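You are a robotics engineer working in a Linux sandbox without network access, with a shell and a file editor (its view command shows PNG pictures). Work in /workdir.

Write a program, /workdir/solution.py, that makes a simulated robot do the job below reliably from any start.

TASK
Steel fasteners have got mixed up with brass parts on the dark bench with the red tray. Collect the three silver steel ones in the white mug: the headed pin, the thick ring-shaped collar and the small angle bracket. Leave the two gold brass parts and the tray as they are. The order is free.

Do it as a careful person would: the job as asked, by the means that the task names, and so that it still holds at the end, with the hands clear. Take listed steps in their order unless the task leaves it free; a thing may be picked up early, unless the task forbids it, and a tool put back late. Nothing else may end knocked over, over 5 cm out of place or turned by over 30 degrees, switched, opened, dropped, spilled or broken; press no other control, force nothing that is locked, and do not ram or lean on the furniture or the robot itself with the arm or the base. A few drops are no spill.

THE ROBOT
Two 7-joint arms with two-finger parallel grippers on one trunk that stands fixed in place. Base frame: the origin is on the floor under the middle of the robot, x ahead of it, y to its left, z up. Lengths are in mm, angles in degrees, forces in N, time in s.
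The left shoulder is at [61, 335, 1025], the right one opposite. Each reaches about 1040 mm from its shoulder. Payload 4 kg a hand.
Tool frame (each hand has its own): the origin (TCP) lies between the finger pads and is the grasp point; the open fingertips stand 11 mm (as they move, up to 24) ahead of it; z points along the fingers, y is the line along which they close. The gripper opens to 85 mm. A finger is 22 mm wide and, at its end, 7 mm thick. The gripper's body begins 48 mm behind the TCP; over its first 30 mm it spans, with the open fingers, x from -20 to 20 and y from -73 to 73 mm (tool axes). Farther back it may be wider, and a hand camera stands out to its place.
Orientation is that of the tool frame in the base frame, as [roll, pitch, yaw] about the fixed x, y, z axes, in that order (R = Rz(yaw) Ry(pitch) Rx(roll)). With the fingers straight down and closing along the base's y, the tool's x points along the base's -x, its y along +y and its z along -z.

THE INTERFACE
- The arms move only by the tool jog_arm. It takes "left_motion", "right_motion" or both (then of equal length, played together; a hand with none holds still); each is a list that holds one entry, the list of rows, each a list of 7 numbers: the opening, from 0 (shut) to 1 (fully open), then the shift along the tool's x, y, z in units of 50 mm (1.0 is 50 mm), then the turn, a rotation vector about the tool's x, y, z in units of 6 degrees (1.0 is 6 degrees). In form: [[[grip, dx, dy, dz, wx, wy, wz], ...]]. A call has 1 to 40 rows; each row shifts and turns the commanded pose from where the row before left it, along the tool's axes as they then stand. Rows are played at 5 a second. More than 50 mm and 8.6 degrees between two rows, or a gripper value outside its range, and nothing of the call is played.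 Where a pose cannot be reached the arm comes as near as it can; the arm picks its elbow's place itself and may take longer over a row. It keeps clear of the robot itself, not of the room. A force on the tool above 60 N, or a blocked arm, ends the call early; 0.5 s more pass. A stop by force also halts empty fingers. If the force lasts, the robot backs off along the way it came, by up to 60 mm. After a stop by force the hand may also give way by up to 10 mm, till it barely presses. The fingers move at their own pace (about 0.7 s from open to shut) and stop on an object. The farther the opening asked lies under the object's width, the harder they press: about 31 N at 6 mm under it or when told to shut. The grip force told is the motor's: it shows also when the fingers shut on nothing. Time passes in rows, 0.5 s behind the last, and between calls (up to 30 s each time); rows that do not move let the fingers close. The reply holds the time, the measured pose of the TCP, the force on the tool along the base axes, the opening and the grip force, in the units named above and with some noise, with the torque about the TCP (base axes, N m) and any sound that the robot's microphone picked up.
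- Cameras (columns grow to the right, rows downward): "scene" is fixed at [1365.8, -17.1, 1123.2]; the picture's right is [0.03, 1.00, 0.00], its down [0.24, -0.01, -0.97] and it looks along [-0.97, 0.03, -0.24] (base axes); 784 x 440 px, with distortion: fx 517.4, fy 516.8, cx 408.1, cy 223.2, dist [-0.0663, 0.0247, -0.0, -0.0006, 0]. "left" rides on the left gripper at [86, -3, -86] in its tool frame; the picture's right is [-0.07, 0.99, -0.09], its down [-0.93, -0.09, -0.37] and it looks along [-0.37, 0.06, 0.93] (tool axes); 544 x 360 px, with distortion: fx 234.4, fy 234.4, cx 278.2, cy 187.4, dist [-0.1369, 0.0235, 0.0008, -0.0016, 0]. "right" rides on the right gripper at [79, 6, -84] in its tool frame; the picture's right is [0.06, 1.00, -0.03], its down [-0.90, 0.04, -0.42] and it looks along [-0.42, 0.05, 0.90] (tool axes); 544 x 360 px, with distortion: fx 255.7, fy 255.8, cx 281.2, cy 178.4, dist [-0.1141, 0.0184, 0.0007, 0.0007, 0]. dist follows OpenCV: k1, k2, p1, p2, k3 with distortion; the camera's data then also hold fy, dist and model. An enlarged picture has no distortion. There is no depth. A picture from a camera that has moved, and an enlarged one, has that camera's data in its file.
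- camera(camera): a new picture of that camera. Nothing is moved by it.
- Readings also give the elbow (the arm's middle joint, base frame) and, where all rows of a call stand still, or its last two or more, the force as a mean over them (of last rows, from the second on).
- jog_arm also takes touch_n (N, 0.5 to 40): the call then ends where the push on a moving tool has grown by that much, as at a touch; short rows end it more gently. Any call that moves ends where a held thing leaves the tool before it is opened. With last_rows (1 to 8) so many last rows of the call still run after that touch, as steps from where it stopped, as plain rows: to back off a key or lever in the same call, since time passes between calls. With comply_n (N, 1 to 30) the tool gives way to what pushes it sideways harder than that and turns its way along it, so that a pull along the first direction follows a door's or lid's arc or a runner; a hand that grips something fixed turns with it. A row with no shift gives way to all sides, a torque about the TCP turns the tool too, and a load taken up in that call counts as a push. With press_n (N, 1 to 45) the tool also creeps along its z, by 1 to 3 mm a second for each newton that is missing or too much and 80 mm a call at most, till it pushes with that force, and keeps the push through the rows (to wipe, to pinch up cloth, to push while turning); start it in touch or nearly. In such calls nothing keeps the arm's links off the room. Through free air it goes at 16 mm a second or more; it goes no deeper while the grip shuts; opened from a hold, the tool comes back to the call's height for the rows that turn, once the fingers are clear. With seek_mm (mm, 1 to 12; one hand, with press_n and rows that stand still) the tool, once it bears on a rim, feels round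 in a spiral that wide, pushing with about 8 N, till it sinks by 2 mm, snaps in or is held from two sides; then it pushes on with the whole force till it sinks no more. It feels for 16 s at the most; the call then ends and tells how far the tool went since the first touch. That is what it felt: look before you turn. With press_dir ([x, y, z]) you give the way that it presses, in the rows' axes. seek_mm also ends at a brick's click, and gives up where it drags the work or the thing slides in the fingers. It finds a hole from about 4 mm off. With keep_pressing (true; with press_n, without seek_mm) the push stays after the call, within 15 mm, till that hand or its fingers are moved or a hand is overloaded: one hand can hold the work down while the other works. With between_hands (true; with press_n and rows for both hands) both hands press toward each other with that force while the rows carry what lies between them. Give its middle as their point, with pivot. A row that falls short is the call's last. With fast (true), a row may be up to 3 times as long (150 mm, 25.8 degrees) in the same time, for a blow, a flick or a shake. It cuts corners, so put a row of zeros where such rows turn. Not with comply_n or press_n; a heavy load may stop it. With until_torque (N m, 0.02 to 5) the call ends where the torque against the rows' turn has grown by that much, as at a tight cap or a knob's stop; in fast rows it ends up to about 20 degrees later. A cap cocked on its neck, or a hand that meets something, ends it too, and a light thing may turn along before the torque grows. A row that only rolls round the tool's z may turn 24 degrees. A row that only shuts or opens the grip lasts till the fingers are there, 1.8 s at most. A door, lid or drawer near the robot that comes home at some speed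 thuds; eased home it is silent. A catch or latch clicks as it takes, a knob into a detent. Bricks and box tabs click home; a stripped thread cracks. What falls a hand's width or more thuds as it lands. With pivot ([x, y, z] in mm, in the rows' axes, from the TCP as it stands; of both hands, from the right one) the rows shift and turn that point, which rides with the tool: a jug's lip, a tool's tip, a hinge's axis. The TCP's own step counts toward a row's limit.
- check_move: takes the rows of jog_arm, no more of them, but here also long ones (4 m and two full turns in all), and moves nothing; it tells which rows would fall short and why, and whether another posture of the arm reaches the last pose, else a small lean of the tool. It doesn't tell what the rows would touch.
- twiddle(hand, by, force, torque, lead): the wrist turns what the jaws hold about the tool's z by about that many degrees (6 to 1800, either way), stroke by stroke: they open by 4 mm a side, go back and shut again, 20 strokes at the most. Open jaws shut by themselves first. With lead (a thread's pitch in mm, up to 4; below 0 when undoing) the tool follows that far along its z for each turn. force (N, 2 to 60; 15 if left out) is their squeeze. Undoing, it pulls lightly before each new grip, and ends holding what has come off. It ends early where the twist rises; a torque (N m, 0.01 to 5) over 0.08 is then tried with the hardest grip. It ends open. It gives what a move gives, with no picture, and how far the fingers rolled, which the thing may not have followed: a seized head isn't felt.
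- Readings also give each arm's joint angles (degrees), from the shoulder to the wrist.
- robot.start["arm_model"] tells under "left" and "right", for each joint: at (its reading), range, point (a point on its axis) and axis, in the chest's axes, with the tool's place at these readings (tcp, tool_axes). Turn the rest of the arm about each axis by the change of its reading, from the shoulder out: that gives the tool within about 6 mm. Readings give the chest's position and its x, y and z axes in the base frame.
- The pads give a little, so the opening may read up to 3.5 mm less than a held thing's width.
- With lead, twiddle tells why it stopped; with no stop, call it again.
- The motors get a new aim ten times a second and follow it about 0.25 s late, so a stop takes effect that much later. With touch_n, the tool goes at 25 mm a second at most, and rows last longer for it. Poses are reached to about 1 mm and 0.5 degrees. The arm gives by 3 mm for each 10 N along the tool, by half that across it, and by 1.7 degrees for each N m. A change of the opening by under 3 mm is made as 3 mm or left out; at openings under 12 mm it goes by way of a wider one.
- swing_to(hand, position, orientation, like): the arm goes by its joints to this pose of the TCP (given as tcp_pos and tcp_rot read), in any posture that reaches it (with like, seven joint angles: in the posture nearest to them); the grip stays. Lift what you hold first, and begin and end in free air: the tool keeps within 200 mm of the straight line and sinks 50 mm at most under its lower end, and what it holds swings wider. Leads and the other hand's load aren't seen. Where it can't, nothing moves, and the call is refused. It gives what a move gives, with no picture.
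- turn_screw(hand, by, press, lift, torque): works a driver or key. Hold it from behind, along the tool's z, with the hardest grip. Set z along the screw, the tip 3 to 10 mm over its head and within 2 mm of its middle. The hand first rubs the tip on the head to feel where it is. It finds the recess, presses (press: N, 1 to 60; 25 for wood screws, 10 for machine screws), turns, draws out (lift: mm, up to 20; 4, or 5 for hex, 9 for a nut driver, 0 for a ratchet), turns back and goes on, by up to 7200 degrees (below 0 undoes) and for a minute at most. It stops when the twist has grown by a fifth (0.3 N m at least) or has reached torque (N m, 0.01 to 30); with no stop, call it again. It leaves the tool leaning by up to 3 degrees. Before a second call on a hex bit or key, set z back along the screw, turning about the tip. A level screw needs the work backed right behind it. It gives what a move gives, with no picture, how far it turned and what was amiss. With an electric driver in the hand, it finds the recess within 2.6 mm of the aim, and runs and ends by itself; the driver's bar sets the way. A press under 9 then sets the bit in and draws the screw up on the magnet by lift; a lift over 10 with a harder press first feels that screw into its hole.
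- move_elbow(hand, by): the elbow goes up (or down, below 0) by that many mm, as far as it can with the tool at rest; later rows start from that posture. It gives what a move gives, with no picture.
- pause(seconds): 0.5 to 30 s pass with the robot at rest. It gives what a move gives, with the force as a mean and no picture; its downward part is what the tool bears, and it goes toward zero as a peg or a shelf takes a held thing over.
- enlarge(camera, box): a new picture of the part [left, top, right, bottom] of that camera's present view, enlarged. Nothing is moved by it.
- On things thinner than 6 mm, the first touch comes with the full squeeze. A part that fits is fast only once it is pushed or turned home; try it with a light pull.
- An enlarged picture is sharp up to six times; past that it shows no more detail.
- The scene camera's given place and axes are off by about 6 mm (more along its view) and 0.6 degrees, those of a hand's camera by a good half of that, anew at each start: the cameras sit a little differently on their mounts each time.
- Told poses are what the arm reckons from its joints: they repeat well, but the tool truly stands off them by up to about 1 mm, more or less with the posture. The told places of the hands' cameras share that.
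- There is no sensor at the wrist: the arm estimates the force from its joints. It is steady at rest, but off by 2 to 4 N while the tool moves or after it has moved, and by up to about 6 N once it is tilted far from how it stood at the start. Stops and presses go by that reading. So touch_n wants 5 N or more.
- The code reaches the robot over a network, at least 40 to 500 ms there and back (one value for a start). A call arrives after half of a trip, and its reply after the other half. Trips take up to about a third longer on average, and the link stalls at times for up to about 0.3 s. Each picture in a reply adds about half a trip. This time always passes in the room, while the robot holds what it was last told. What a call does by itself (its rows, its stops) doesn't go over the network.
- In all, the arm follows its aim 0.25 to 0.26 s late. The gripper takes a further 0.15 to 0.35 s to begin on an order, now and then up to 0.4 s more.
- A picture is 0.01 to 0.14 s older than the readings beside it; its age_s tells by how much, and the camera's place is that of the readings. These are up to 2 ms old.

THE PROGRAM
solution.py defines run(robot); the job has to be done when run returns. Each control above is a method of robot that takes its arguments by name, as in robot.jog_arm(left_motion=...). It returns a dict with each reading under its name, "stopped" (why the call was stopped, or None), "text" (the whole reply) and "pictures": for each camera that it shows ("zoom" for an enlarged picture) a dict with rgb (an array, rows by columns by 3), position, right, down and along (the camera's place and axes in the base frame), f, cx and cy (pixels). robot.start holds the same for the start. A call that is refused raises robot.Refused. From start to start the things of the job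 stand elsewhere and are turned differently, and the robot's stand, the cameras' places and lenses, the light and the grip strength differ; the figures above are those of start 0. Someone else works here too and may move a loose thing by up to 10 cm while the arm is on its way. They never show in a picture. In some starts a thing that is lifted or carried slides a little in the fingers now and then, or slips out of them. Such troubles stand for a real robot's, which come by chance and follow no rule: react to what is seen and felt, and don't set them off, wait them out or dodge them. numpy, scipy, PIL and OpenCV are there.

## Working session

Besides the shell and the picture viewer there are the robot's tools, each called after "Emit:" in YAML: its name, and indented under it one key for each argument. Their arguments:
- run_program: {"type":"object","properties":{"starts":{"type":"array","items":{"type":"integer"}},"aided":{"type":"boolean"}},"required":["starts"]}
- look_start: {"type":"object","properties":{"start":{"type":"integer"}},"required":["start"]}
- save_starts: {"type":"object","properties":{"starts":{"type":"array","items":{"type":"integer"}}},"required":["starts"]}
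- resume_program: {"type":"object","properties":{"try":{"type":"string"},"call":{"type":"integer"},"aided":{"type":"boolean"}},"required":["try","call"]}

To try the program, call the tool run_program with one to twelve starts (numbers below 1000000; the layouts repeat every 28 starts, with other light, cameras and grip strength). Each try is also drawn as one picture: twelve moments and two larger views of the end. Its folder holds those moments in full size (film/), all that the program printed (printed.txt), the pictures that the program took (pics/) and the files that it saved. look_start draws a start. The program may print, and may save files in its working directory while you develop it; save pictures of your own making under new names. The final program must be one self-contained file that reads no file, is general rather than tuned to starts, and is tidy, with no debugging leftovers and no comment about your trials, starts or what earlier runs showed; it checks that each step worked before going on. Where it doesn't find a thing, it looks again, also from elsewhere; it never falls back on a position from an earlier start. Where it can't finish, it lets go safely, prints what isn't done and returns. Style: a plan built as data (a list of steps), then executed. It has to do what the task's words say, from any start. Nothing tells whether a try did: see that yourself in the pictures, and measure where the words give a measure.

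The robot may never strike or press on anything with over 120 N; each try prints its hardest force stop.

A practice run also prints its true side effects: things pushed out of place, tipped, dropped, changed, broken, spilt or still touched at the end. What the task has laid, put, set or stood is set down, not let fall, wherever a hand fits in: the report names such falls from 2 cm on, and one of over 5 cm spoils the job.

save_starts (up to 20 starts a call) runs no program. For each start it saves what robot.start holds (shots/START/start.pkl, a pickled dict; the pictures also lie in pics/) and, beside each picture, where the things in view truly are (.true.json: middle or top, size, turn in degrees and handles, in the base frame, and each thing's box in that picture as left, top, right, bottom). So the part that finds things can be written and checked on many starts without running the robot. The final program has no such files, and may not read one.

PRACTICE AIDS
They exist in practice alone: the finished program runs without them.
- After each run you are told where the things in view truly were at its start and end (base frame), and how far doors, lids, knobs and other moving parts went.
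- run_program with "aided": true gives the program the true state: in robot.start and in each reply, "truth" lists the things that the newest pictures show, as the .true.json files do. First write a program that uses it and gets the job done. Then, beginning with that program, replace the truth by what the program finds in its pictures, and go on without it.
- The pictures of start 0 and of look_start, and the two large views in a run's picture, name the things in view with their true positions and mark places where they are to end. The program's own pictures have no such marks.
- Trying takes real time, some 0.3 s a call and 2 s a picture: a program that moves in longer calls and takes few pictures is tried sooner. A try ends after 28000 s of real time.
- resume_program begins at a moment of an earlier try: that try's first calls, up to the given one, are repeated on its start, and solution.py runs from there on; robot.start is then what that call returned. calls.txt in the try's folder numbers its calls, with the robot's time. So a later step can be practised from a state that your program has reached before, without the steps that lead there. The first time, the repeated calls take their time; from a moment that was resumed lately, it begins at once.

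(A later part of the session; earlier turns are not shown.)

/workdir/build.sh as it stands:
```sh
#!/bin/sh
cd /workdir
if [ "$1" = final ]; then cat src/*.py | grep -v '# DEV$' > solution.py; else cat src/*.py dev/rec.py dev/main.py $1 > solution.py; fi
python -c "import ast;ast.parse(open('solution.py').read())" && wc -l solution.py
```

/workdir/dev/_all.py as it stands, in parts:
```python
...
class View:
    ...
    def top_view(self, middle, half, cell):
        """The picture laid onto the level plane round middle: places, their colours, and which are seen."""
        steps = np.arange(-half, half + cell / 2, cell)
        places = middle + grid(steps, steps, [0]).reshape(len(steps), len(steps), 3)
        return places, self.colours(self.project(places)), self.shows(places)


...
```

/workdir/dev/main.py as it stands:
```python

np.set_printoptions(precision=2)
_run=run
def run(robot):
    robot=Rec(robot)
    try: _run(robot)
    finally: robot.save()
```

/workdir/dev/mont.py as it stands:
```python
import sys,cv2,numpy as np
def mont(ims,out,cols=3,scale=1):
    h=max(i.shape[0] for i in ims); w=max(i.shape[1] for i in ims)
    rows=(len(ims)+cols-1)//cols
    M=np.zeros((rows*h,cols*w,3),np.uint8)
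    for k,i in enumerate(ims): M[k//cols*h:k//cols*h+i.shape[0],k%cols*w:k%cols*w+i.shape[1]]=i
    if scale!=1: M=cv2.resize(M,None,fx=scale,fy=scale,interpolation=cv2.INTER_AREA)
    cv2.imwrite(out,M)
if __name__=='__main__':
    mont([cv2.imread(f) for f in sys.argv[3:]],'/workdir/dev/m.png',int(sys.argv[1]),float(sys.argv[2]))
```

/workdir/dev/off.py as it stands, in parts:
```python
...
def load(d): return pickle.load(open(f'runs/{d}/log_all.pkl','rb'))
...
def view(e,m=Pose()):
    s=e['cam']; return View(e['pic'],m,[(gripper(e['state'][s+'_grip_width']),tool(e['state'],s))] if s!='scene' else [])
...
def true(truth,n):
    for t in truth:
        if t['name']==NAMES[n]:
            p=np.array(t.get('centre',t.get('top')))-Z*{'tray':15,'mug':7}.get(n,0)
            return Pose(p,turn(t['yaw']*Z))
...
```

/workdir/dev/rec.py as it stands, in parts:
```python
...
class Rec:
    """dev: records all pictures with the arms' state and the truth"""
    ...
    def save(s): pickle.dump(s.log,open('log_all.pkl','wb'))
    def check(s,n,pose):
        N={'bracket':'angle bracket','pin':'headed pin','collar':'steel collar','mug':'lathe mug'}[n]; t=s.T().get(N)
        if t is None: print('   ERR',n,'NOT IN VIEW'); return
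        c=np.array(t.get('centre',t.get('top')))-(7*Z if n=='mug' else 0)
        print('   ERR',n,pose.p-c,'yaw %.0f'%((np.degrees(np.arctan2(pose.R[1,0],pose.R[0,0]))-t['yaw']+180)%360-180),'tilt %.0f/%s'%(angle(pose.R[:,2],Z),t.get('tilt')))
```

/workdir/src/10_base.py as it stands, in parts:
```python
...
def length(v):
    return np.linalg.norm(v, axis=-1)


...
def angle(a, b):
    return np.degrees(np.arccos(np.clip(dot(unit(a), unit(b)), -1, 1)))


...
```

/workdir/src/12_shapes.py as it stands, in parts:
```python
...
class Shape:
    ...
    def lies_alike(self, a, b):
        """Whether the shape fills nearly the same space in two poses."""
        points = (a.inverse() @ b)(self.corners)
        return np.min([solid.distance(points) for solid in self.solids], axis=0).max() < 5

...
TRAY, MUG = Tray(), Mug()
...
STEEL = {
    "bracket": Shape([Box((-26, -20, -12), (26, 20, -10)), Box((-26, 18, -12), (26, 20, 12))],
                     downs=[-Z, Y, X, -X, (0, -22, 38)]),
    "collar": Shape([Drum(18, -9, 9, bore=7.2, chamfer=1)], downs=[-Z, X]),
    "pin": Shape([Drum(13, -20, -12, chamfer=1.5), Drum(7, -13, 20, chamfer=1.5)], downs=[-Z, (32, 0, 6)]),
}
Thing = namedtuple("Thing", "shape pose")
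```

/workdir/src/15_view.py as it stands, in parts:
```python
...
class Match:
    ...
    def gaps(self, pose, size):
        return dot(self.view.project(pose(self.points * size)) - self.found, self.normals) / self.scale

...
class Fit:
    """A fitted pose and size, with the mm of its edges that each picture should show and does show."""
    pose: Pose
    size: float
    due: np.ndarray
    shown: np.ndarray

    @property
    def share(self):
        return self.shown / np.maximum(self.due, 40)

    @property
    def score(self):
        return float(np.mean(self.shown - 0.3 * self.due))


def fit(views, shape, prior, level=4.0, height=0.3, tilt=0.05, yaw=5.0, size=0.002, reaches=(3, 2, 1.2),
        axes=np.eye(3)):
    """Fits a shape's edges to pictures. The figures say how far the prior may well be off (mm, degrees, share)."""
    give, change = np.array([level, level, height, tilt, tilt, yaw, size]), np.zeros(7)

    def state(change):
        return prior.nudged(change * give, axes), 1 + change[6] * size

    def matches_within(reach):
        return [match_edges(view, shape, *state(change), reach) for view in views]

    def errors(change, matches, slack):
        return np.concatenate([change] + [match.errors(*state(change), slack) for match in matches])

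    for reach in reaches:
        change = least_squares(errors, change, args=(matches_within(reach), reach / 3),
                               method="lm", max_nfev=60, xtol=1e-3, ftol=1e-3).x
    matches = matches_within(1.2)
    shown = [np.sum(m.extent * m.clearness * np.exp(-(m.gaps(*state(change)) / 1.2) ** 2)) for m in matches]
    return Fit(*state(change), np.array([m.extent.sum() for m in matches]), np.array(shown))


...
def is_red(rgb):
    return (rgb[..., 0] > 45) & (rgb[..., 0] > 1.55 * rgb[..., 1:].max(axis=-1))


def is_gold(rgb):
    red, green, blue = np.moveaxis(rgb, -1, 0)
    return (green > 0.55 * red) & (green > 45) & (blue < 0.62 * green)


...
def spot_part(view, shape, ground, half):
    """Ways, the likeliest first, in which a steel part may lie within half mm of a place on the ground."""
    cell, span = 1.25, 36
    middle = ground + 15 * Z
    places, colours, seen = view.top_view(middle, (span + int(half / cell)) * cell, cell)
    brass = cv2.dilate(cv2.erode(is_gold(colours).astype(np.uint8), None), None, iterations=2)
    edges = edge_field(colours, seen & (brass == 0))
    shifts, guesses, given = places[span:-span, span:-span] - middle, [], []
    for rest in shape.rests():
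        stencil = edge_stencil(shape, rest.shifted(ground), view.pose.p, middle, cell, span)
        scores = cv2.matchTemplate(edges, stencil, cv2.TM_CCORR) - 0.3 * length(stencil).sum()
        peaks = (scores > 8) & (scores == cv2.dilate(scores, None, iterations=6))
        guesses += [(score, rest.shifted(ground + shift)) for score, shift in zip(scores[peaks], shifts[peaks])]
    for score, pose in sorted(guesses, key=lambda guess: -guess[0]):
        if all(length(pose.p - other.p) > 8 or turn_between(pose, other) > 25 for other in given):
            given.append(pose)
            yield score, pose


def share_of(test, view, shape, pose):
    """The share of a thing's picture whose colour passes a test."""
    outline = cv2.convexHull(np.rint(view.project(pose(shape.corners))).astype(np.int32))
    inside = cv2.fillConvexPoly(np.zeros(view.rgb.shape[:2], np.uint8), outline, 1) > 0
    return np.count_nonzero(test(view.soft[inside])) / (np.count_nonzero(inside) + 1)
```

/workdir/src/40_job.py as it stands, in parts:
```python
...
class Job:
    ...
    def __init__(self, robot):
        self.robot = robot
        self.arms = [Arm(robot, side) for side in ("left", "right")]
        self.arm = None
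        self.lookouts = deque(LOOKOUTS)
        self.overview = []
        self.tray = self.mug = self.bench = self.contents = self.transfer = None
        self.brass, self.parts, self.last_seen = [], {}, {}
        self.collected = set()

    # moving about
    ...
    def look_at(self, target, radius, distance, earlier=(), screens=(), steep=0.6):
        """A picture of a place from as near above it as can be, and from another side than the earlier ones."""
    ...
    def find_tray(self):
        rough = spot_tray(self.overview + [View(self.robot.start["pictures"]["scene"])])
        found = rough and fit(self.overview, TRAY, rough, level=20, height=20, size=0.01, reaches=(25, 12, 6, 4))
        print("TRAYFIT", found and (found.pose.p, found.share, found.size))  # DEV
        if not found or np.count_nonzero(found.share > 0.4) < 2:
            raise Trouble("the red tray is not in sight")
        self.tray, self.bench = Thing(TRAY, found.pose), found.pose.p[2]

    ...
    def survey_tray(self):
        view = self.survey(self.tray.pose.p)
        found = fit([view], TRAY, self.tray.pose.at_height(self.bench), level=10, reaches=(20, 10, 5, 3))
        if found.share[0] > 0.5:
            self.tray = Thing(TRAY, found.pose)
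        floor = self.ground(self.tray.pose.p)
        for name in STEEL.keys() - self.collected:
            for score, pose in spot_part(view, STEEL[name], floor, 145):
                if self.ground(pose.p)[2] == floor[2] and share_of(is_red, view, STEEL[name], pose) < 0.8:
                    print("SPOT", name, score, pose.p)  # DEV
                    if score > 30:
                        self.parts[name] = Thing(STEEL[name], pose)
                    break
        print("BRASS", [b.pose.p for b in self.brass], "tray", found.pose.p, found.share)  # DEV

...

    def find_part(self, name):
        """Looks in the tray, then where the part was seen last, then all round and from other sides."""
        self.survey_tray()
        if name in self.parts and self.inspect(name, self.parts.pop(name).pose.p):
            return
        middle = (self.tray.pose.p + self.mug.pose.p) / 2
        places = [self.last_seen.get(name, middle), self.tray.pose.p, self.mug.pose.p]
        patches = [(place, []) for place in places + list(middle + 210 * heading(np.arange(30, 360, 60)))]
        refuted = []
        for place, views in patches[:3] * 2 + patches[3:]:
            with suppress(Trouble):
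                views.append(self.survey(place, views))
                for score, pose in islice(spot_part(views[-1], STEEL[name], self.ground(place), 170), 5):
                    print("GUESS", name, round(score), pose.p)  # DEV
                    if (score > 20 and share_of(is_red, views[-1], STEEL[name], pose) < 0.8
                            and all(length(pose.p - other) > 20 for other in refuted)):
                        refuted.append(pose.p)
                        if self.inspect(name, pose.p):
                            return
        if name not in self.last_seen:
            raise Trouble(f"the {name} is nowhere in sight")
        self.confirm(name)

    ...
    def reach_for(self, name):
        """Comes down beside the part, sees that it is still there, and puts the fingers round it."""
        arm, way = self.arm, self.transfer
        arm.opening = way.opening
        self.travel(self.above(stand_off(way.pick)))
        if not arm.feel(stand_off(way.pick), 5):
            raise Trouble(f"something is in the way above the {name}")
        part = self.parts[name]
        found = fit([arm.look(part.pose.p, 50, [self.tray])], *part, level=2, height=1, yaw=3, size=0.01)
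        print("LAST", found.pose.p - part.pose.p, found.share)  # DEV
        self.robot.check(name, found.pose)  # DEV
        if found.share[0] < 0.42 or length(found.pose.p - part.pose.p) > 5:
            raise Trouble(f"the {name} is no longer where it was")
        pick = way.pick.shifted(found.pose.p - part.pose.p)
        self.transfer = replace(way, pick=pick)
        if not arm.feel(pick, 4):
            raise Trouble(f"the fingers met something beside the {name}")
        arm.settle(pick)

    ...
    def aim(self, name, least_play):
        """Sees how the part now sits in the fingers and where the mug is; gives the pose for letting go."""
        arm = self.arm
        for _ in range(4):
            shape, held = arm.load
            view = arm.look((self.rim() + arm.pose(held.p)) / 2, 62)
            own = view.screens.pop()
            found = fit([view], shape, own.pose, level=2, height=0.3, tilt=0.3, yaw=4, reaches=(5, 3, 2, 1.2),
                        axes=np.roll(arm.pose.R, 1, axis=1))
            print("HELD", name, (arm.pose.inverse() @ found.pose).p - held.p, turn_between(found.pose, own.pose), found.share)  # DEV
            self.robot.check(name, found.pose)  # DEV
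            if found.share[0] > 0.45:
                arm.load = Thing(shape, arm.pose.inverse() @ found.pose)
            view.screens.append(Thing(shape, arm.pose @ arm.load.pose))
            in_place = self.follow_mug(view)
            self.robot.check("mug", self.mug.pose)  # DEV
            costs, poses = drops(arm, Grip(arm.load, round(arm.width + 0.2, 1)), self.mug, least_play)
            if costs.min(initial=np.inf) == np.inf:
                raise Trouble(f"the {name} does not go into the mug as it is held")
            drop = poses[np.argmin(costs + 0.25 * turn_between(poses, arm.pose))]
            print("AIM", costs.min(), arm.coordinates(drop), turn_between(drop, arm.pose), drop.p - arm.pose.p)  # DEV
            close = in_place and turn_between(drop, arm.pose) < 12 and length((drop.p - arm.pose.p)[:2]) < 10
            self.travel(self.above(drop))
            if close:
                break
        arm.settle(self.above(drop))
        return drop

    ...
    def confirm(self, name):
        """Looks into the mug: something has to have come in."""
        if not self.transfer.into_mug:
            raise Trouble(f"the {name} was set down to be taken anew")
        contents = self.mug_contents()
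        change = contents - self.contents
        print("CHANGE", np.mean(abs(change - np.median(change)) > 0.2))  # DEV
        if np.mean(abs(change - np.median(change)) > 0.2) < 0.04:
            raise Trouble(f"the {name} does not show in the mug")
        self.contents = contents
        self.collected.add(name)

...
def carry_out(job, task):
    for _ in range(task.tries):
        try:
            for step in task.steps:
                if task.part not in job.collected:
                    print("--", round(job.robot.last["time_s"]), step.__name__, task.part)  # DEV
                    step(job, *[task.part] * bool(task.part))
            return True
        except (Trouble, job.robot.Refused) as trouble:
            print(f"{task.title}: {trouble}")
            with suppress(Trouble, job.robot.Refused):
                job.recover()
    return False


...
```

View /workdir/dev/m.png

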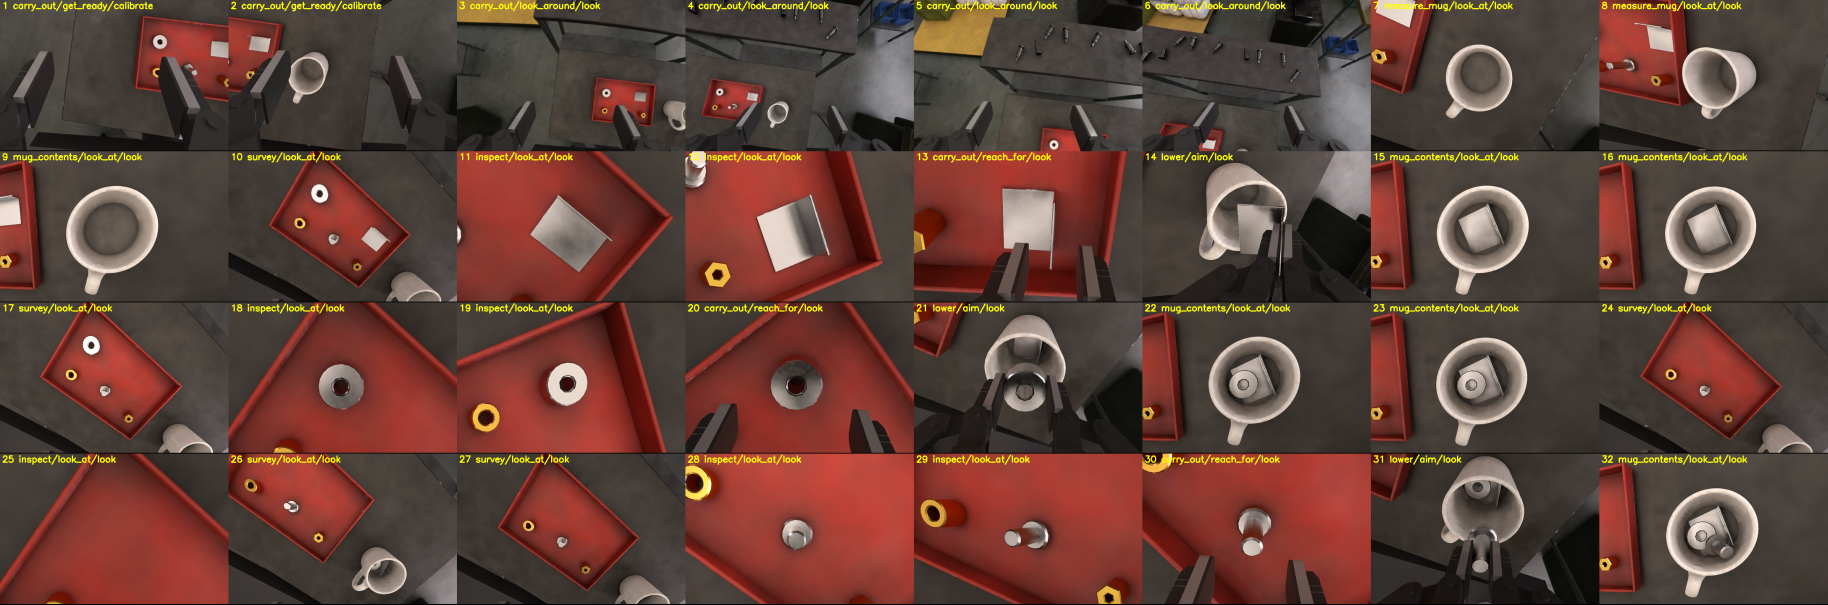

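View /workdir/runs/011_start2/film.png

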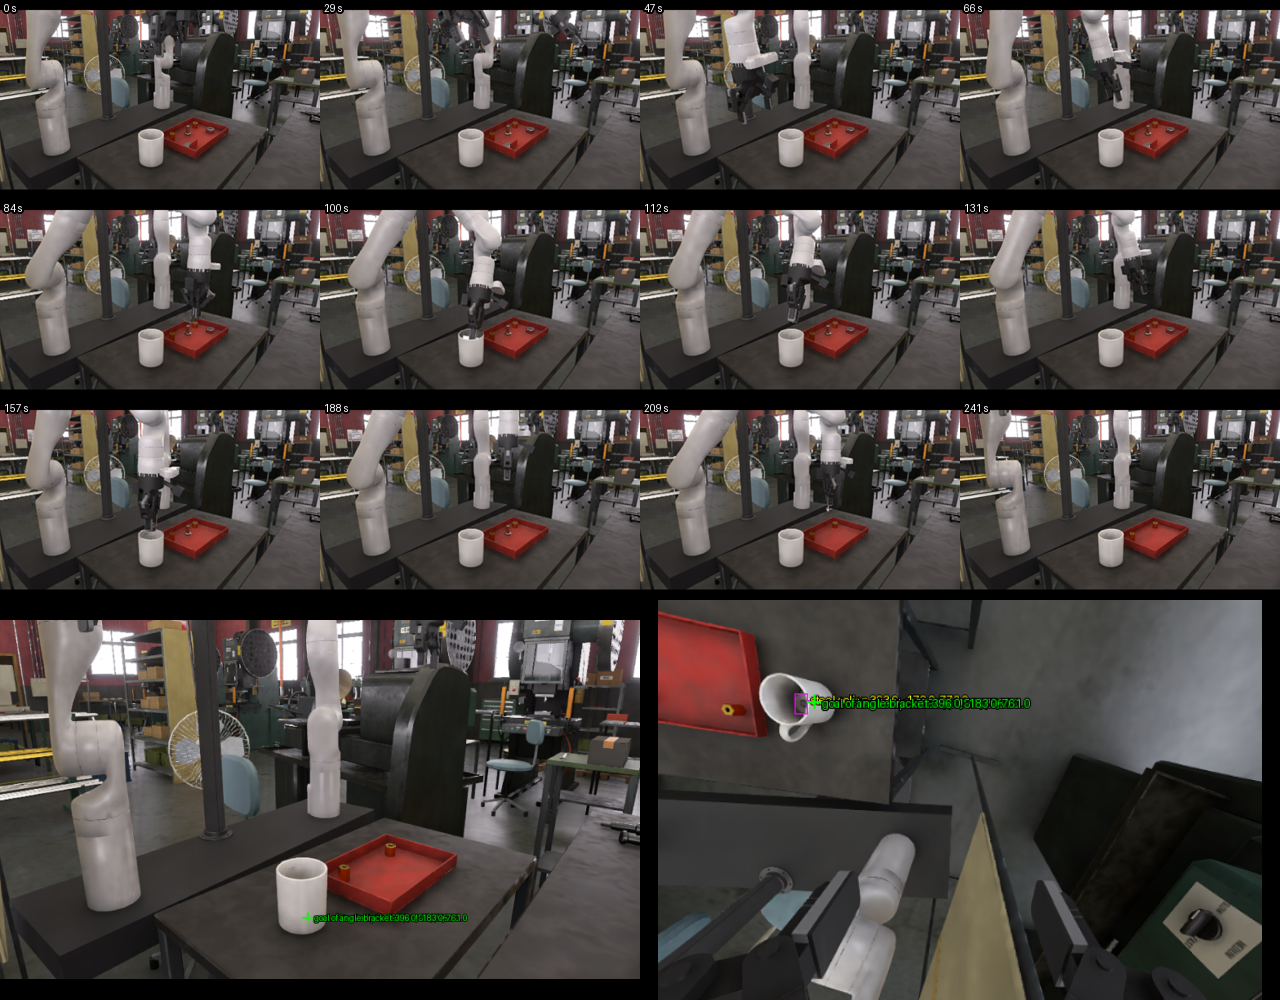

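```bash
cd /workdir && python - <<'E'
s=open('src/15_view.py').read()
s=s.replace('''        axes=np.eye(3)):
    """Fits''','''        scale=1.0, axes=np.eye(3)):
    """Fits''')
s=s.replace("axes), 1 + change[6] * size","axes), scale + change[6] * size")
s=s.replace('''    matches = matches_within(1.2)
    shown = [np.sum(m.extent * m.clearness * np.exp(-(m.gaps(*state(change)) / 1.2) ** 2)) for m in matches]''','''    near = max(reaches[-1], 1.2)
    matches = matches_within(near)
    shown = [np.sum(m.extent * m.clearness * np.exp(-(m.gaps(*state(change)) / near) ** 2)) for m in matches]''')
s=s.replace('''    pose: Pose
    size: float
''','''    shape: Shape
    pose: Pose
    size: float
''').replace("return Fit(*state","return Fit(shape, *state")
s=s.replace('''def share_of(test, view, shape, pose):
    """The share of a thing's picture whose colour passes a test."""''','''def looks_steel(view, shape, pose):
    """Whether a thing shows neither golden nor as red as the bare tray (steel mirrors some red)."""''')
s=s.replace('''    inside = cv2.fillConvexPoly(np.zeros(view.rgb.shape[:2], np.uint8), outline, 1) > 0
    return np.count_nonzero(test(view.soft[inside])) / (np.count_nonzero(inside) + 1)''','''    colours = view.soft[cv2.fillConvexPoly(np.zeros(view.rgb.shape[:2], np.uint8), outline, 1) > 0]
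    return is_red(colours).sum() < 0.8 * len(colours) and is_gold(colours).sum() < 0.2 * len(colours)''')
s=s.replace('''            given.append(pose)
            yield score, pose''','''            given.append(pose)
            if looks_steel(view, shape, pose):
                yield score, pose''')
s=s.replace("in sorted(guesses, key=lambda guess: -guess[0]):","in sorted(guesses, key=lambda guess: -guess[0])[:300]:")
open('src/15_view.py','w').write(s)

s=open('src/40_job.py').read()
a=s.index("        floor = self.ground(self.tray.pose.p)\n        for name in STEEL.keys()"); b=s.index("    def find_part")
s=s[:a]+'''        floor, self.parts = self.ground(self.tray.pose.p), {}
        for name, shape in self.wanted.items():
            for score, pose in spot_part(view, shape, floor, 145):
                if (score > 20 and self.ground(pose.p)[2] == floor[2]
                        and all(length(pose.p - other.pose.p) > 22 for other in self.parts.values())):
                    print("SPOT", name, round(score), pose.p)  # DEV
                    self.parts[name] = Thing(shape, pose)
                    break
        print("BRASS", len(self.brass), "tray", found.pose.p, found.share)  # DEV

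    def inspect(self, name, place):
        """Fits the wanted parts to close pictures from two or three sides; True if the named one lies there."""
        ground, views, guesses = self.ground(place), [], []
        for _ in range(3):
            views.append(self.look_at(ground + 15 * Z, 55, 215, views, [self.mug, self.tray]))
            guesses += [(shape, pose) for other, shape in self.wanted.items()
                        for _, pose in islice(spot_part(views[-1], shape, ground, 25), 6 if other == name else 1)]
            fits = sorted((fit(views, *guess, height=1.5, size=0.02) for guess in guesses), key=lambda f: -f.score)
            guesses = [(f.shape, f.pose) for f in fits]
            best = next((f for f in fits if f.shape is STEEL[name]), None)
            print("INSPECT", name, len(views), best and (round(best.score), best.share, round(best.size, 3)))  # DEV
            if not best or best.share.max() < 0.4:
                return False
            rival = max((f.score for f in fits if length(f.pose.p - best.pose.p) < 22
                         and not (f.shape is best.shape and f.shape.lies_alike(f.pose, best.pose))), default=0)
            print("   rival", round(rival))  # DEV
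            if len(views) > 1 and best.share.mean() > 0.65 and rival < 0.85 * best.score:
                break
        if best.share.mean() < 0.55 or rival > best.score:
            return False
        self.parts[name], self.part_size = Thing(best.shape, best.pose), best.size
        self.robot.check(name, best.pose)  # DEV
        return True

'''+s[b:]
s=s.replace('''                    if (score > 20 and share_of(is_red, views[-1], STEEL[name], pose) < 0.8
                            and all(length(pose.p - other) > 20 for other in refuted)):''','''                    if score > 20 and all(length(pose.p - other) > 20 for other in refuted):''')
s=s.replace("        self.collected = set()\n","        self.wanted = dict(STEEL)\n        self.part_size = 1.0\n")
s=s.replace("self.collected.add(name)","del self.wanted[name]").replace("if task.part not in job.collected:","if not task.part or task.part in job.wanted:")
s=s.replace("*part, level=2, height=1, yaw=3, size=0.01)","*part, level=2, height=1, yaw=3, scale=self.part_size)")
s=s.replace("axes=np.roll(arm.pose.R, 1, axis=1))","size=0.005, scale=self.part_size, axes=np.roll(arm.pose.R, 1, axis=1))")
s=s.replace("found.share > 0.4) < 2","found.share > 0.55) < 2")
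open('src/40_job.py','w').write(s)
open('dev/main.py','w').write('''
np.set_printoptions(precision=2, legacy="1.25")
import builtins
_lines=[]
def print(*a):
    _lines.append(' '.join(str(x) for x in a))
_run=run
def run(robot):
    robot=Rec(robot)
    try: _run(robot)
    finally:
        robot.save(); open('full.txt','w').write('\\n'.join(_lines))
        builtins.print('\\n'.join(l[:130] for l in _lines if l.startswith(('put the','find the','get the','take the','NOT','TOUCH'))))
''')
E
./build.sh
```

```text
1439 solution.py
```

Emit:
run_program:
  starts: [8,3,12,14]
  aided: true

```text
start 8: the program ran to its end; ended at 283 s after 154 calls; force stops 0; side effects: none; picture: runs/012_start8/film.png
truly, at the start (base frame, mm): steel collar middle [332.0, 144.0, 759.0], turned -90.0 degrees; lathe mug top [318.0, -206.0, 753.0], turned -28.0 degrees; headed pin middle [272.0, 64.0, 770.0], turned -90.0 degrees; angle bracket middle [332.0, -16.0, 762.0], turned -90.0 degrees; mug middle [334.0, -215.0, 793.0], turned -28.0 degrees; red press tray middle [302.0, 64.0, 761.0], turned -90.0 degrees; brass bush middle [257.0, 144.0, 762.0], turned -90.0 degrees; hexagon spacer middle [258.0, -21.0, 765.0], turned -90.0 degrees; piercing punch middle [759.0, 158.0, 865.0], turned -62.0 degrees; piercing punch middle [759.0, 55.0, 865.0], turned -104.0 degrees
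truly, at the end (base frame, mm): steel collar middle [320.0, -205.0, 764.0], turned -132.0 degrees; lathe mug top [318.0, -207.0, 753.0], turned -28.0 degrees; headed pin middle [299.0, -215.0, 792.0], turned -118.0 degrees; angle bracket middle [319.0, -206.0, 765.0], turned -177.0 degrees
put the collar in the mug: it slipped out of the fingers

start 3: the program ran to its end; ended at 1929 s after 1061 calls; force stops 0; side effects: none; picture: runs/012_start3/film.png
truly, at the start (base frame, mm): steel collar middle [805.0, -191.0, 768.0], turned 92.0 degrees; lathe mug top [661.0, 182.0, 762.0], turned -18.0 degrees; headed pin middle [862.0, -109.0, 779.0], turned 92.0 degrees; angle bracket middle [798.0, -31.0, 771.0], turned 92.0 degrees; piercing punch middle [465.0, -188.0, 874.0], turned 47.0 degrees; piercing punch middle [443.0, -72.0, 874.0], turned 98.0 degrees; piercing punch middle [383.0, -278.0, 874.0], turned 62.0 degrees; piercing punch middle [460.0, 68.0, 874.0], turned 75.0 degrees; piercing punch middle [352.0, 165.0, 874.0], turned 112.0 degrees; piercing punch middle [374.0, -27.0, 874.0], turned -125.0 degrees; piercing punch middle [467.0, 279.0, 874.0], turned 63.0 degrees; piercing punch middle [391.0, -369.0, 874.0], turned -102.0 degrees; piercing punch middle [478.0, -425.0, 874.0], turned 139.0 degrees; mug middle [678.0, 176.0, 803.0], turned -18.0 degrees
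truly, at the end (base frame, mm): steel collar middle [675.0, 186.0, 778.0], turned 124.0 degrees; lathe mug top [662.0, 180.0, 762.0], turned -18.0 degrees; headed pin middle [647.0, 187.0, 807.0], turned 98.0 degrees; angle bracket middle [662.0, 181.0, 787.0], turned -162.0 degrees; piercing punch middle [391.0, -369.0, 874.0], turned -102.0 degrees; piercing punch middle [478.0, -425.0, 874.0], turned 139.0 degrees; piercing punch middle [383.0, -278.0, 874.0], turned 62.0 degrees; piercing punch middle [467.0, 279.0, 874.0], turned 63.0 degrees; piercing punch middle [352.0, 165.0, 874.0], turned 112.0 degrees; piercing punch middle [465.0, -188.0, 874.0], turned 47.0 degrees
put the bracket in the mug: the bracket does not show in the mug
put the bracket in the mug: the bracket does not show in the mug
put the bracket in the mug: the bracket does not show in the mug
put the bracket in the mug: the bracket does not show in the mug
put the bracket in the mug: the bracket does not show in the mug
put the bracket in the mug: the bracket does not show in the mug
put the bracket in the mug: the bracket does not show in the mug
put the bracket in the mug: the bracket does not show in the mug
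NOT DONE: put the bracket in the mug

start 12: the program ran to its end; ended at 322 s after 188 calls; force stops 0; side effects: none; picture: runs/012_start12/film.png
truly, at the start (base frame, mm): steel collar middle [432.0, 239.0, 772.0], turned -85.0 degrees; lathe mug top [477.0, -171.0, 766.0], turned -157.0 degrees; headed pin middle [379.0, 154.0, 783.0], turned -85.0 degrees; angle bracket middle [446.0, 79.0, 775.0], turned -85.0 degrees; mug middle [460.0, -178.0, 807.0], turned -157.0 degrees; brass bush middle [357.0, 232.0, 775.0], turned -85.0 degrees; red press tray middle [409.0, 156.0, 774.0], turned -85.0 degrees; hexagon spacer middle [372.0, 68.0, 778.0], turned -85.0 degrees
truly, at the end (base frame, mm): steel collar middle [461.0, -174.0, 785.0], turned -36.0 degrees; lathe mug top [476.0, -171.0, 766.0], turned -157.0 degrees; headed pin middle [474.0, -172.0, 815.0], turned -105.0 degrees; angle bracket middle [495.0, -156.0, 792.0], turned 42.0 degrees; centre lathe two spindle lever middle [110.0, -839.0, 1106.0], turned to -0.0 degrees (shut 0.0, open 50.0)
truly, parts that move: centre lathe two spindle lever turns from 0 (shut) to 50 (open) degrees: -0 at the start, -0 to -0 on the way, -0 at the end
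TOUCH [ 476.6 -171.7  850.1] [ 477.37 -171.81  844.17] stopped in row 24 (right hand): the force on the tool changed by as much as
TOUCH [ 477.  -171.3  850. ] [ 477.37 -171.81  844.17] stopped in row 3 (right hand): the force on the tool changed by as much as 
put the pin in the mug: it slipped out of the fingers
put the pin in the mug: it slipped out of the fingers
TOUCH [ 469.7 -174.1  850.2] [ 470.01 -174.02  843.81] stopped in row 31 (right hand): the force on the tool changed by as much as
TOUCH [ 469.8 -174.2  850. ] [ 470.01 -174.02  843.81] stopped in row 3 (right hand): the force on the tool changed by as much as

start 14: the program crashed; ended at 291 s after 157 calls; force stops 0; side effects: none; picture: runs/012_start14/film.png
truly, at the start (base frame, mm): steel collar middle [742.0, -200.0, 772.0], turned 92.0 degrees; lathe mug top [793.0, 233.0, 766.0], turned -179.0 degrees; headed pin middle [799.0, -118.0, 783.0], turned 92.0 degrees; angle bracket middle [737.0, -40.0, 775.0], turned 92.0 degrees; piercing punch middle [388.0, -170.0, 878.0], turned -116.0 degrees; piercing punch middle [326.0, -265.0, 878.0], turned 134.0 degrees; piercing punch middle [336.0, -53.0, 878.0], turned 79.0 degrees; piercing punch middle [387.0, 65.0, 878.0], turned 73.0 degrees; piercing punch middle [412.0, 169.0, 878.0], turned -71.0 degrees; piercing punch middle [305.0, 37.0, 878.0], turned 15.0 degrees; piercing punch middle [406.0, 286.0, 878.0], turned 38.0 degrees; piercing punch middle [295.0, 392.0, 878.0], turned 113.0 degrees
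truly, at the end (base frame, mm): steel collar middle [779.0, 234.0, 784.0], turned 140.0 degrees; lathe mug top [793.0, 233.0, 766.0], turned -179.0 degrees; headed pin middle [807.0, 232.0, 810.0], turned 114.0 degrees; angle bracket middle [788.0, 231.0, 792.0], turned -25.0 degrees; mug middle [775.0, 233.0, 806.0], turned -179.0 degrees; piercing punch middle [412.0, 169.0, 878.0], turned -71.0 degrees; piercing punch middle [326.0, -265.0, 878.0], turned 134.0 degrees; piercing punch middle [406.0, 286.0, 878.0], turned 38.0 degrees; hexagon spacer middle [811.0, -33.0, 778.0], turned 92.0 degrees; piercing punch middle [388.0, -170.0, 878.0], turned -116.0 degrees; piercing punch middle [387.0, 65.0, 878.0], turned 73.0 degrees
put the collar in the mug: it slipped out of the fingers
Traceback (most recent call last):
  File "solution.py", line 1436, in run
    try: _run(robot)
         ~~~~^^^^^^^
  File "solution.py", line 1394, in run
    if carry_out(job, task):
       ~~~~~~~~~^^^^^^^^^^^
  File "solution.py", line 1382, in carry_out
    step(job, *[task.part] * bool(task.part))
    ~~~~^^^^^^^^^^^^^^^^^^^^^^^^^^^^^^^^^^^^^
  File "solution.py", line 1322, in confirm
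    change = contents - self.contents
             ~~~~~~~~~^~~~~~~~~~~~~~~
ValueError: operands could not be broadcast together with shapes (2998,) (2997,)
```

```bash
cd /workdir && for s in 3 14; do echo == $s; grep -v "^--\|GUESS\|BRASS\|MUG?" runs/012_start$s/full.txt | head -36 | cut -c1-170; done; grep -h "CHANGE" runs/012_*/full.txt | tr '\n' ' '; echo; grep -h "INSPECT" runs/012_start3/full.txt | sed -n 3,22p;  grep -h "CHECK" runs/012_*/full.txt | cut -c1-220| sort | uniq -c | sort -rn | head; python - <<'E'
import sys; sys.path.insert(0,'dev')
from off import *
ims=[]
for d in ['012_start3','012_start12','012_start14','012_start8']:
    E=[e for e in load(d)[1:] if 'mug_contents' in e['tag']]
    for e in [E[0],E[1],E[-2],E[-1]]: ims.append(e['pic']['rgb'][...,::-1])
mont(ims,'dev/m.png',4,.7)
E
```

```text
== 3
PADS left [0.93] [-6.5  -3.69 -7.84]
PADS right [0.97] [-7.97 -2.86  0.98]
TRAY 0.9843772012935308
TRAYFIT (array([ 830.78, -113.18,  752.23]), array([0.63, 0.9 ]), 1.007370025004571)
MUGFIT [660.72 181.9  755.35] [0.97 0.97] 1.0020641686800036
MUGSEEN [ 0.14 -0.18  0.16] [0.98] [238.]
SPOT bracket 116 [798.15 -34.13 769.79]
SPOT collar 116 [ 805.65 -192.88  766.79]
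SPOT pin 49 [ 863.15 -109.13  777.79]
INSPECT bracket 1 (181, array([0.96]), 0.997)
   rival 160
INSPECT bracket 2 (198, array([0.95, 0.91]), 0.992)
   rival 150
   ERR bracket [ 0.12 -0.36  0.65] yaw 0 tilt 0/0
WAY bracket left 74 True 2 26 [778.03  -5.13 793.43 -49.96  -2.04   0.   -87.66] [676.56 177.98 845.71 -14.36   6.23   0.    40.  ]
LAST [ 0.39  0.07 -0.37] [0.9]
   ERR bracket [ 0.51 -0.3   0.28] yaw 0 tilt 0/0
HELD bracket [ 0.69 -0.13  0.04] 0.4698839127162033 [0.85]
   ERR bracket [0.21 0.33 1.05] yaw -0 tilt 65/64
MUGSEEN [-0.19  0.39  0.01] [0.98] [155.72]
   ERR mug [-0.33  0.12  0.52] yaw 3 tilt 0/None
AIM 33.93877018145816 [675.98 178.07 845.72 -14.36   6.23   0.    40.  ] 0.3308883137216127 [ -1.22  -0.63 -86.48]
LOWERED True [ -0.31   2.55 -41.83]
OPENED 2.7868457900130537 16.080268685019583 15.9 -2.5 [-3.1, 0.0, 2.2]
MUGSEEN [ 1.95 -2.27  0.02] [0.98] [237.99]
CHANGE 0.025025025025025027
put the bracket in the mug: the bracket does not show in the mug
MUGSEEN [ 0.45 -0.29  0.16] [0.98] [238.]
SPOT bracket 49 [747.01   0.77 783.79]
SPOT collar 118 [ 805.76 -192.98  766.79]
SPOT pin 52 [ 863.26 -109.23  777.79]
INSPECT bracket 1 None
INSPECT bracket 1 None
INSPECT bracket 1 None
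INSPECT bracket 1 None
INSPECT bracket 1 None
== 14
PADS left [0.96] [-0.78 -0.83  0.73]
PADS right [0.97] [-2.76 -0.81 -1.86]
TRAY 1.2340420363454812
TRAYFIT (array([ 768.41, -121.23,  764.68]), array([0.91, 0.92]), 0.9964992165474622)
MUGFIT [793.17 232.42 760.17] [0.97 0.97] 0.9991874743337177
MUGSEEN [-0.22  0.07 -0.15] [0.99] [238.]
SPOT bracket 120 [734.84 -44.64 778.43]
SPOT collar 114 [ 741.09 -199.64  775.43]
SPOT pin 51 [ 798.59 -118.39  786.43]
INSPECT bracket 1 (154, array([0.95]), 0.976)
   rival 102
INSPECT bracket 2 (168, array([0.91, 0.75]), 0.988)
   rival 69
   ERR bracket [-1.08 -1.12 -0.12] yaw 0 tilt 0/0
WAY bracket left 69 True 2 15 [715.91 -15.21 793.6  -39.98  -1.53   0.    92.23] [787.27 247.37 853.93  -3.   -28.71   0.   -20.  ]
LAST [1.51 0.37 0.34] [0.92]
   ERR bracket [ 0.43 -0.75  0.22] yaw 0 tilt 0/0
HELD bracket [ 0.88 -0.04  2.78] 2.0822356269130906 [0.81]
   ERR bracket [0.22 0.57 1.62] yaw 0 tilt 70/70
MUGSEEN [-0.22  0.13 -0.38] [0.99] [155.82]
   ERR mug [-0.27 -0.38  0.64] yaw -1 tilt 0/None
AIM 33.669713559622735 [792.59 248.3  849.56  -0.6  -22.13   0.   -20.  ] 7.058694735477882 [  4.79   1.5  -89.74]
LOWERED True [ -0.34  -0.74 -44.64]
OPENED 0.9434084068378539 14.6 14.8 2.5 [1.1, 1.1, 0.7]
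MUGSEEN [0.8  0.12 0.11] [0.99] [238.]
CHANGE 0.1578244911578245
MUGSEEN [-0.19  0.12  0.13] [0.99] [238.]
SPOT collar 115 [ 741.82 -201.48  775.43]
SPOT pin 49 [ 799.32 -118.98  786.43]
INSPECT collar 1 (102, array([0.85]), 0.985)
   rival 9
INSPECT collar 2 (112, array([0.84, 0.87]), 0.995)
   rival 1
   ERR collar [ 0.17 -1.05  1.28] yaw -92 tilt 0/0
WAY collar left 75 True 36 60 [ 739.05 -197.93  792.93  -21.22  -21.21    0.    -45.  ] [792.84 232.86 845.8   -0.    -7.     0.     0.  ]
LAST [ 0.25  0.92 -0.35] [0.99]
CHANGE 0.12345679012345678 CHANGE 0.2082082082082082 CHANGE 0.3113113113113113 CHANGE 0.1578244911578245 CHANGE 0.36369703036369705 CHANGE 0.025025025025025027 CHANGE 0.018351685018351684 CHANGE 0.01901901901901902 CHANGE 0.020353687020353686 CHANGE 0.020687354020687353 CHANGE 0.016016016016016016 CHANGE 0.02669336002669336 CHANGE 0.022355689022355688 CHANGE 0.44110777444110777 CHANGE 0.19152485819152487 CHANGE 0.5518852185518852 CHANGE 0.04804804804804805 CHANGE 0.20687354020687354 
INSPECT bracket 1 None
INSPECT bracket 1 None
INSPECT bracket 1 None
INSPECT bracket 1 None
INSPECT bracket 1 None
INSPECT bracket 1 None
INSPECT bracket 1 None
INSPECT bracket 1 None
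INSPECT bracket 1 None
INSPECT bracket 1 None
INSPECT bracket 1 None
INSPECT bracket 1 None
INSPECT bracket 1 None
INSPECT bracket 1 None
INSPECT bracket 1 (2, array([0.31]), 0.992)
INSPECT bracket 1 None
INSPECT bracket 1 None
INSPECT bracket 1 None
INSPECT bracket 1 (-28, array([0.19]), 0.997)
INSPECT bracket 1 None
```

View /workdir/dev/m.png

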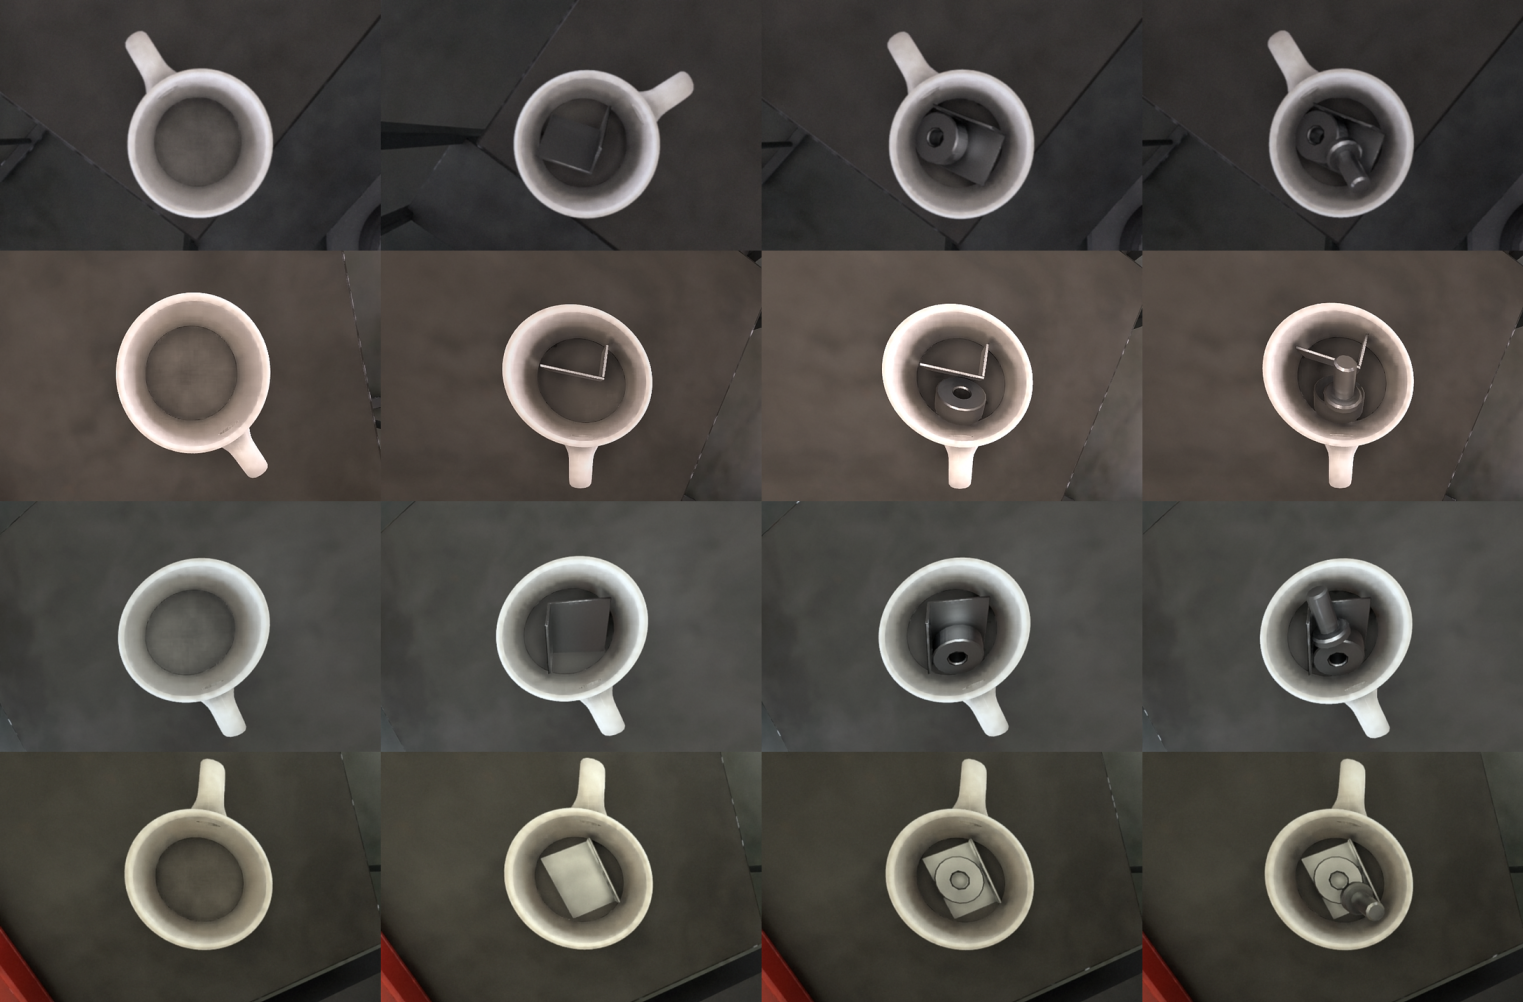

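```bash
cd /workdir && cat > dev/t13.py <<'E'
from off import *
def ed(e):
    v=view(e); p=true(e['truth'],'mug'); p=fit([v],MUG,p,level=10,height=10,reaches=(12,8,4,2)).pose
    places,c,_=v.top_view(p.p+15*Z,32,0.5); g=np.log(cv2.GaussianBlur(c.mean(-1),(0,0),1.2)+15)
    return 2*np.hypot(*np.gradient(g))*(length(places-places[64,64])<31.1), angle(v.pose.p-p.p,Z)
ims=[]
for d in sys.argv[1:]:
    E=[e for e in load(d)[1:] if 'mug_contents' in e['tag']]
    if len(E)>8: E=E[:5]+E[-4:]
    G=[ed(e) for e in E]; o=[]
    for (a,aa),(b,ab),e in zip(G,G[1:],E[1:]):
        o.append(('C' if 'confirm' in e['tag'] else '-')+str(int(np.sum(b>1.5*cv2.dilate(a,None,iterations=3)+0.025)/4)))
    print(d,o,np.round([g[1] for g in G]))
E
Q=1 python dev/t13.py 011_start2 012_start3 012_start8 012_start12 012_start14; grep -v "^--\|GUESS\|BRASS\|MUG?\|rival" runs/012_start8/full.txt | sed -n 7,45p | cut -c1-150
```

```text
011_start2 ['-751', '-0', '-567', '-0', '-141'] [1. 1. 1. 1. 1. 1.]
012_start3 ['-399', '-4', '-0', '-0', '-2', '-915', '-0', '-254'] [1. 2. 1. 2. 1. 1. 1. 1. 1.]
012_start8 ['-716', '-0', '-0', '-505', '-0', '-121'] [1. 1. 1. 1. 1. 1. 1.]
012_start12 ['-422', '-0', '-518', '-0', '-0', '-0', '-344'] [1. 1. 1. 1. 1. 1. 1. 1.]
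012_start14 ['-422', '-0', '-1', '-982', '-0', '-183'] [0. 0. 0. 0. 0. 0. 0.]
SPOT bracket 105 [333.21 -13.22 763.33]
SPOT collar 111 [333.21 144.28 760.33]
SPOT pin 23 [275.71  63.03 771.33]
INSPECT bracket 1 (248, array([0.89]), 0.972)
INSPECT bracket 2 (231, array([0.89, 0.78]), 0.976)
   ERR bracket [ 0.41  0.6  -0.85] yaw 0 tilt 0/0
WAY bracket right 66 True 2 26 [351.41  -9.3  783.72   0.01   0.08  -0.    90.3 ] [ 324.42 -207.39  843.54  -28.     -0.      0.      0.  ]
LAST [0.08 0.29 0.54] [0.86]
   ERR bracket [ 0.49  0.89 -0.31] yaw 0 tilt 0/0
HELD bracket [-0.13  0.39 -1.39] 0.056413383601153715 [0.83]
   ERR bracket [0.81 0.11 1.26] yaw 0 tilt 28/28
MUGSEEN [-0.14 -0.19  0.14] [0.97] [158.2]
   ERR mug [ 0.28 -0.58 -0.8 ] yaw -2 tilt 0/None
AIM 54.54854723610542 [ 324.41 -207.9   843.68  -28.     -0.      0.      0.  ] 0.17315466812055572 [ -0.59  -0.5  -63.02]
LOWERED True [ -0.01   6.57 -27.1 ]
OPENED 8.034590341451633 22.239924109709317 22.1 -2.0849810274273293 [-1.2, -1.7, 0.0]
MUGSEEN [ 0.45 -0.22 -0.02] [0.99] [240.]
CHANGE 0.5518852185518852
MUGSEEN [-0.24  0.11  0.04] [0.99] [240.]
SPOT collar 114 [333.05 144.27 760.33]
SPOT pin 29 [273.05  64.27 771.33]
INSPECT collar 1 (94, array([0.79]), 0.995)
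INSPECT collar 2 (95, array([0.75, 0.78]), 0.995)
   ERR collar [0.27 0.83 0.25] yaw 90 tilt 0/0
WAY collar right 54 True 36 60 [333.79 147.46 778.48  -8.66   5.     0.    60.02] [ 318.48 -206.69  829.7    -0.     -0.      0.     20.  ]
LAST [-0.11 -0.28 -0.18] [0.77]
   ERR collar [0.16 0.54 0.08] yaw 90 tilt 0/0
put the collar in the mug: it slipped out of the fingers
MUGSEEN [0.05 0.03 0.06] [0.98] [240.]
SPOT collar 114 [333.21 144.1  760.33]
SPOT pin 26 [276.96  65.35 771.33]
INSPECT collar 1 (94, array([0.78]), 0.997)
INSPECT collar 2 (93, array([0.75, 0.76]), 0.994)
   ERR collar [0.46 0.7  0.09] yaw 90 tilt 0/0
WAY collar right 54 True 36 60 [333.98 147.33 778.31  -8.66   5.01   0.    59.96] [ 318.53 -206.66  829.76   -0.     -0.      0.     20.  ]
LAST [ 0.15 -0.31  0.12] [0.76]
   ERR collar [0.61 0.4  0.21] yaw 90 tilt 0/0
HELD collar [0.01 0.15 0.04] 3.7749530224910632 [0.77]
   ERR collar [-0.12  0.02  0.5 ] yaw -31 tilt 6/10
```

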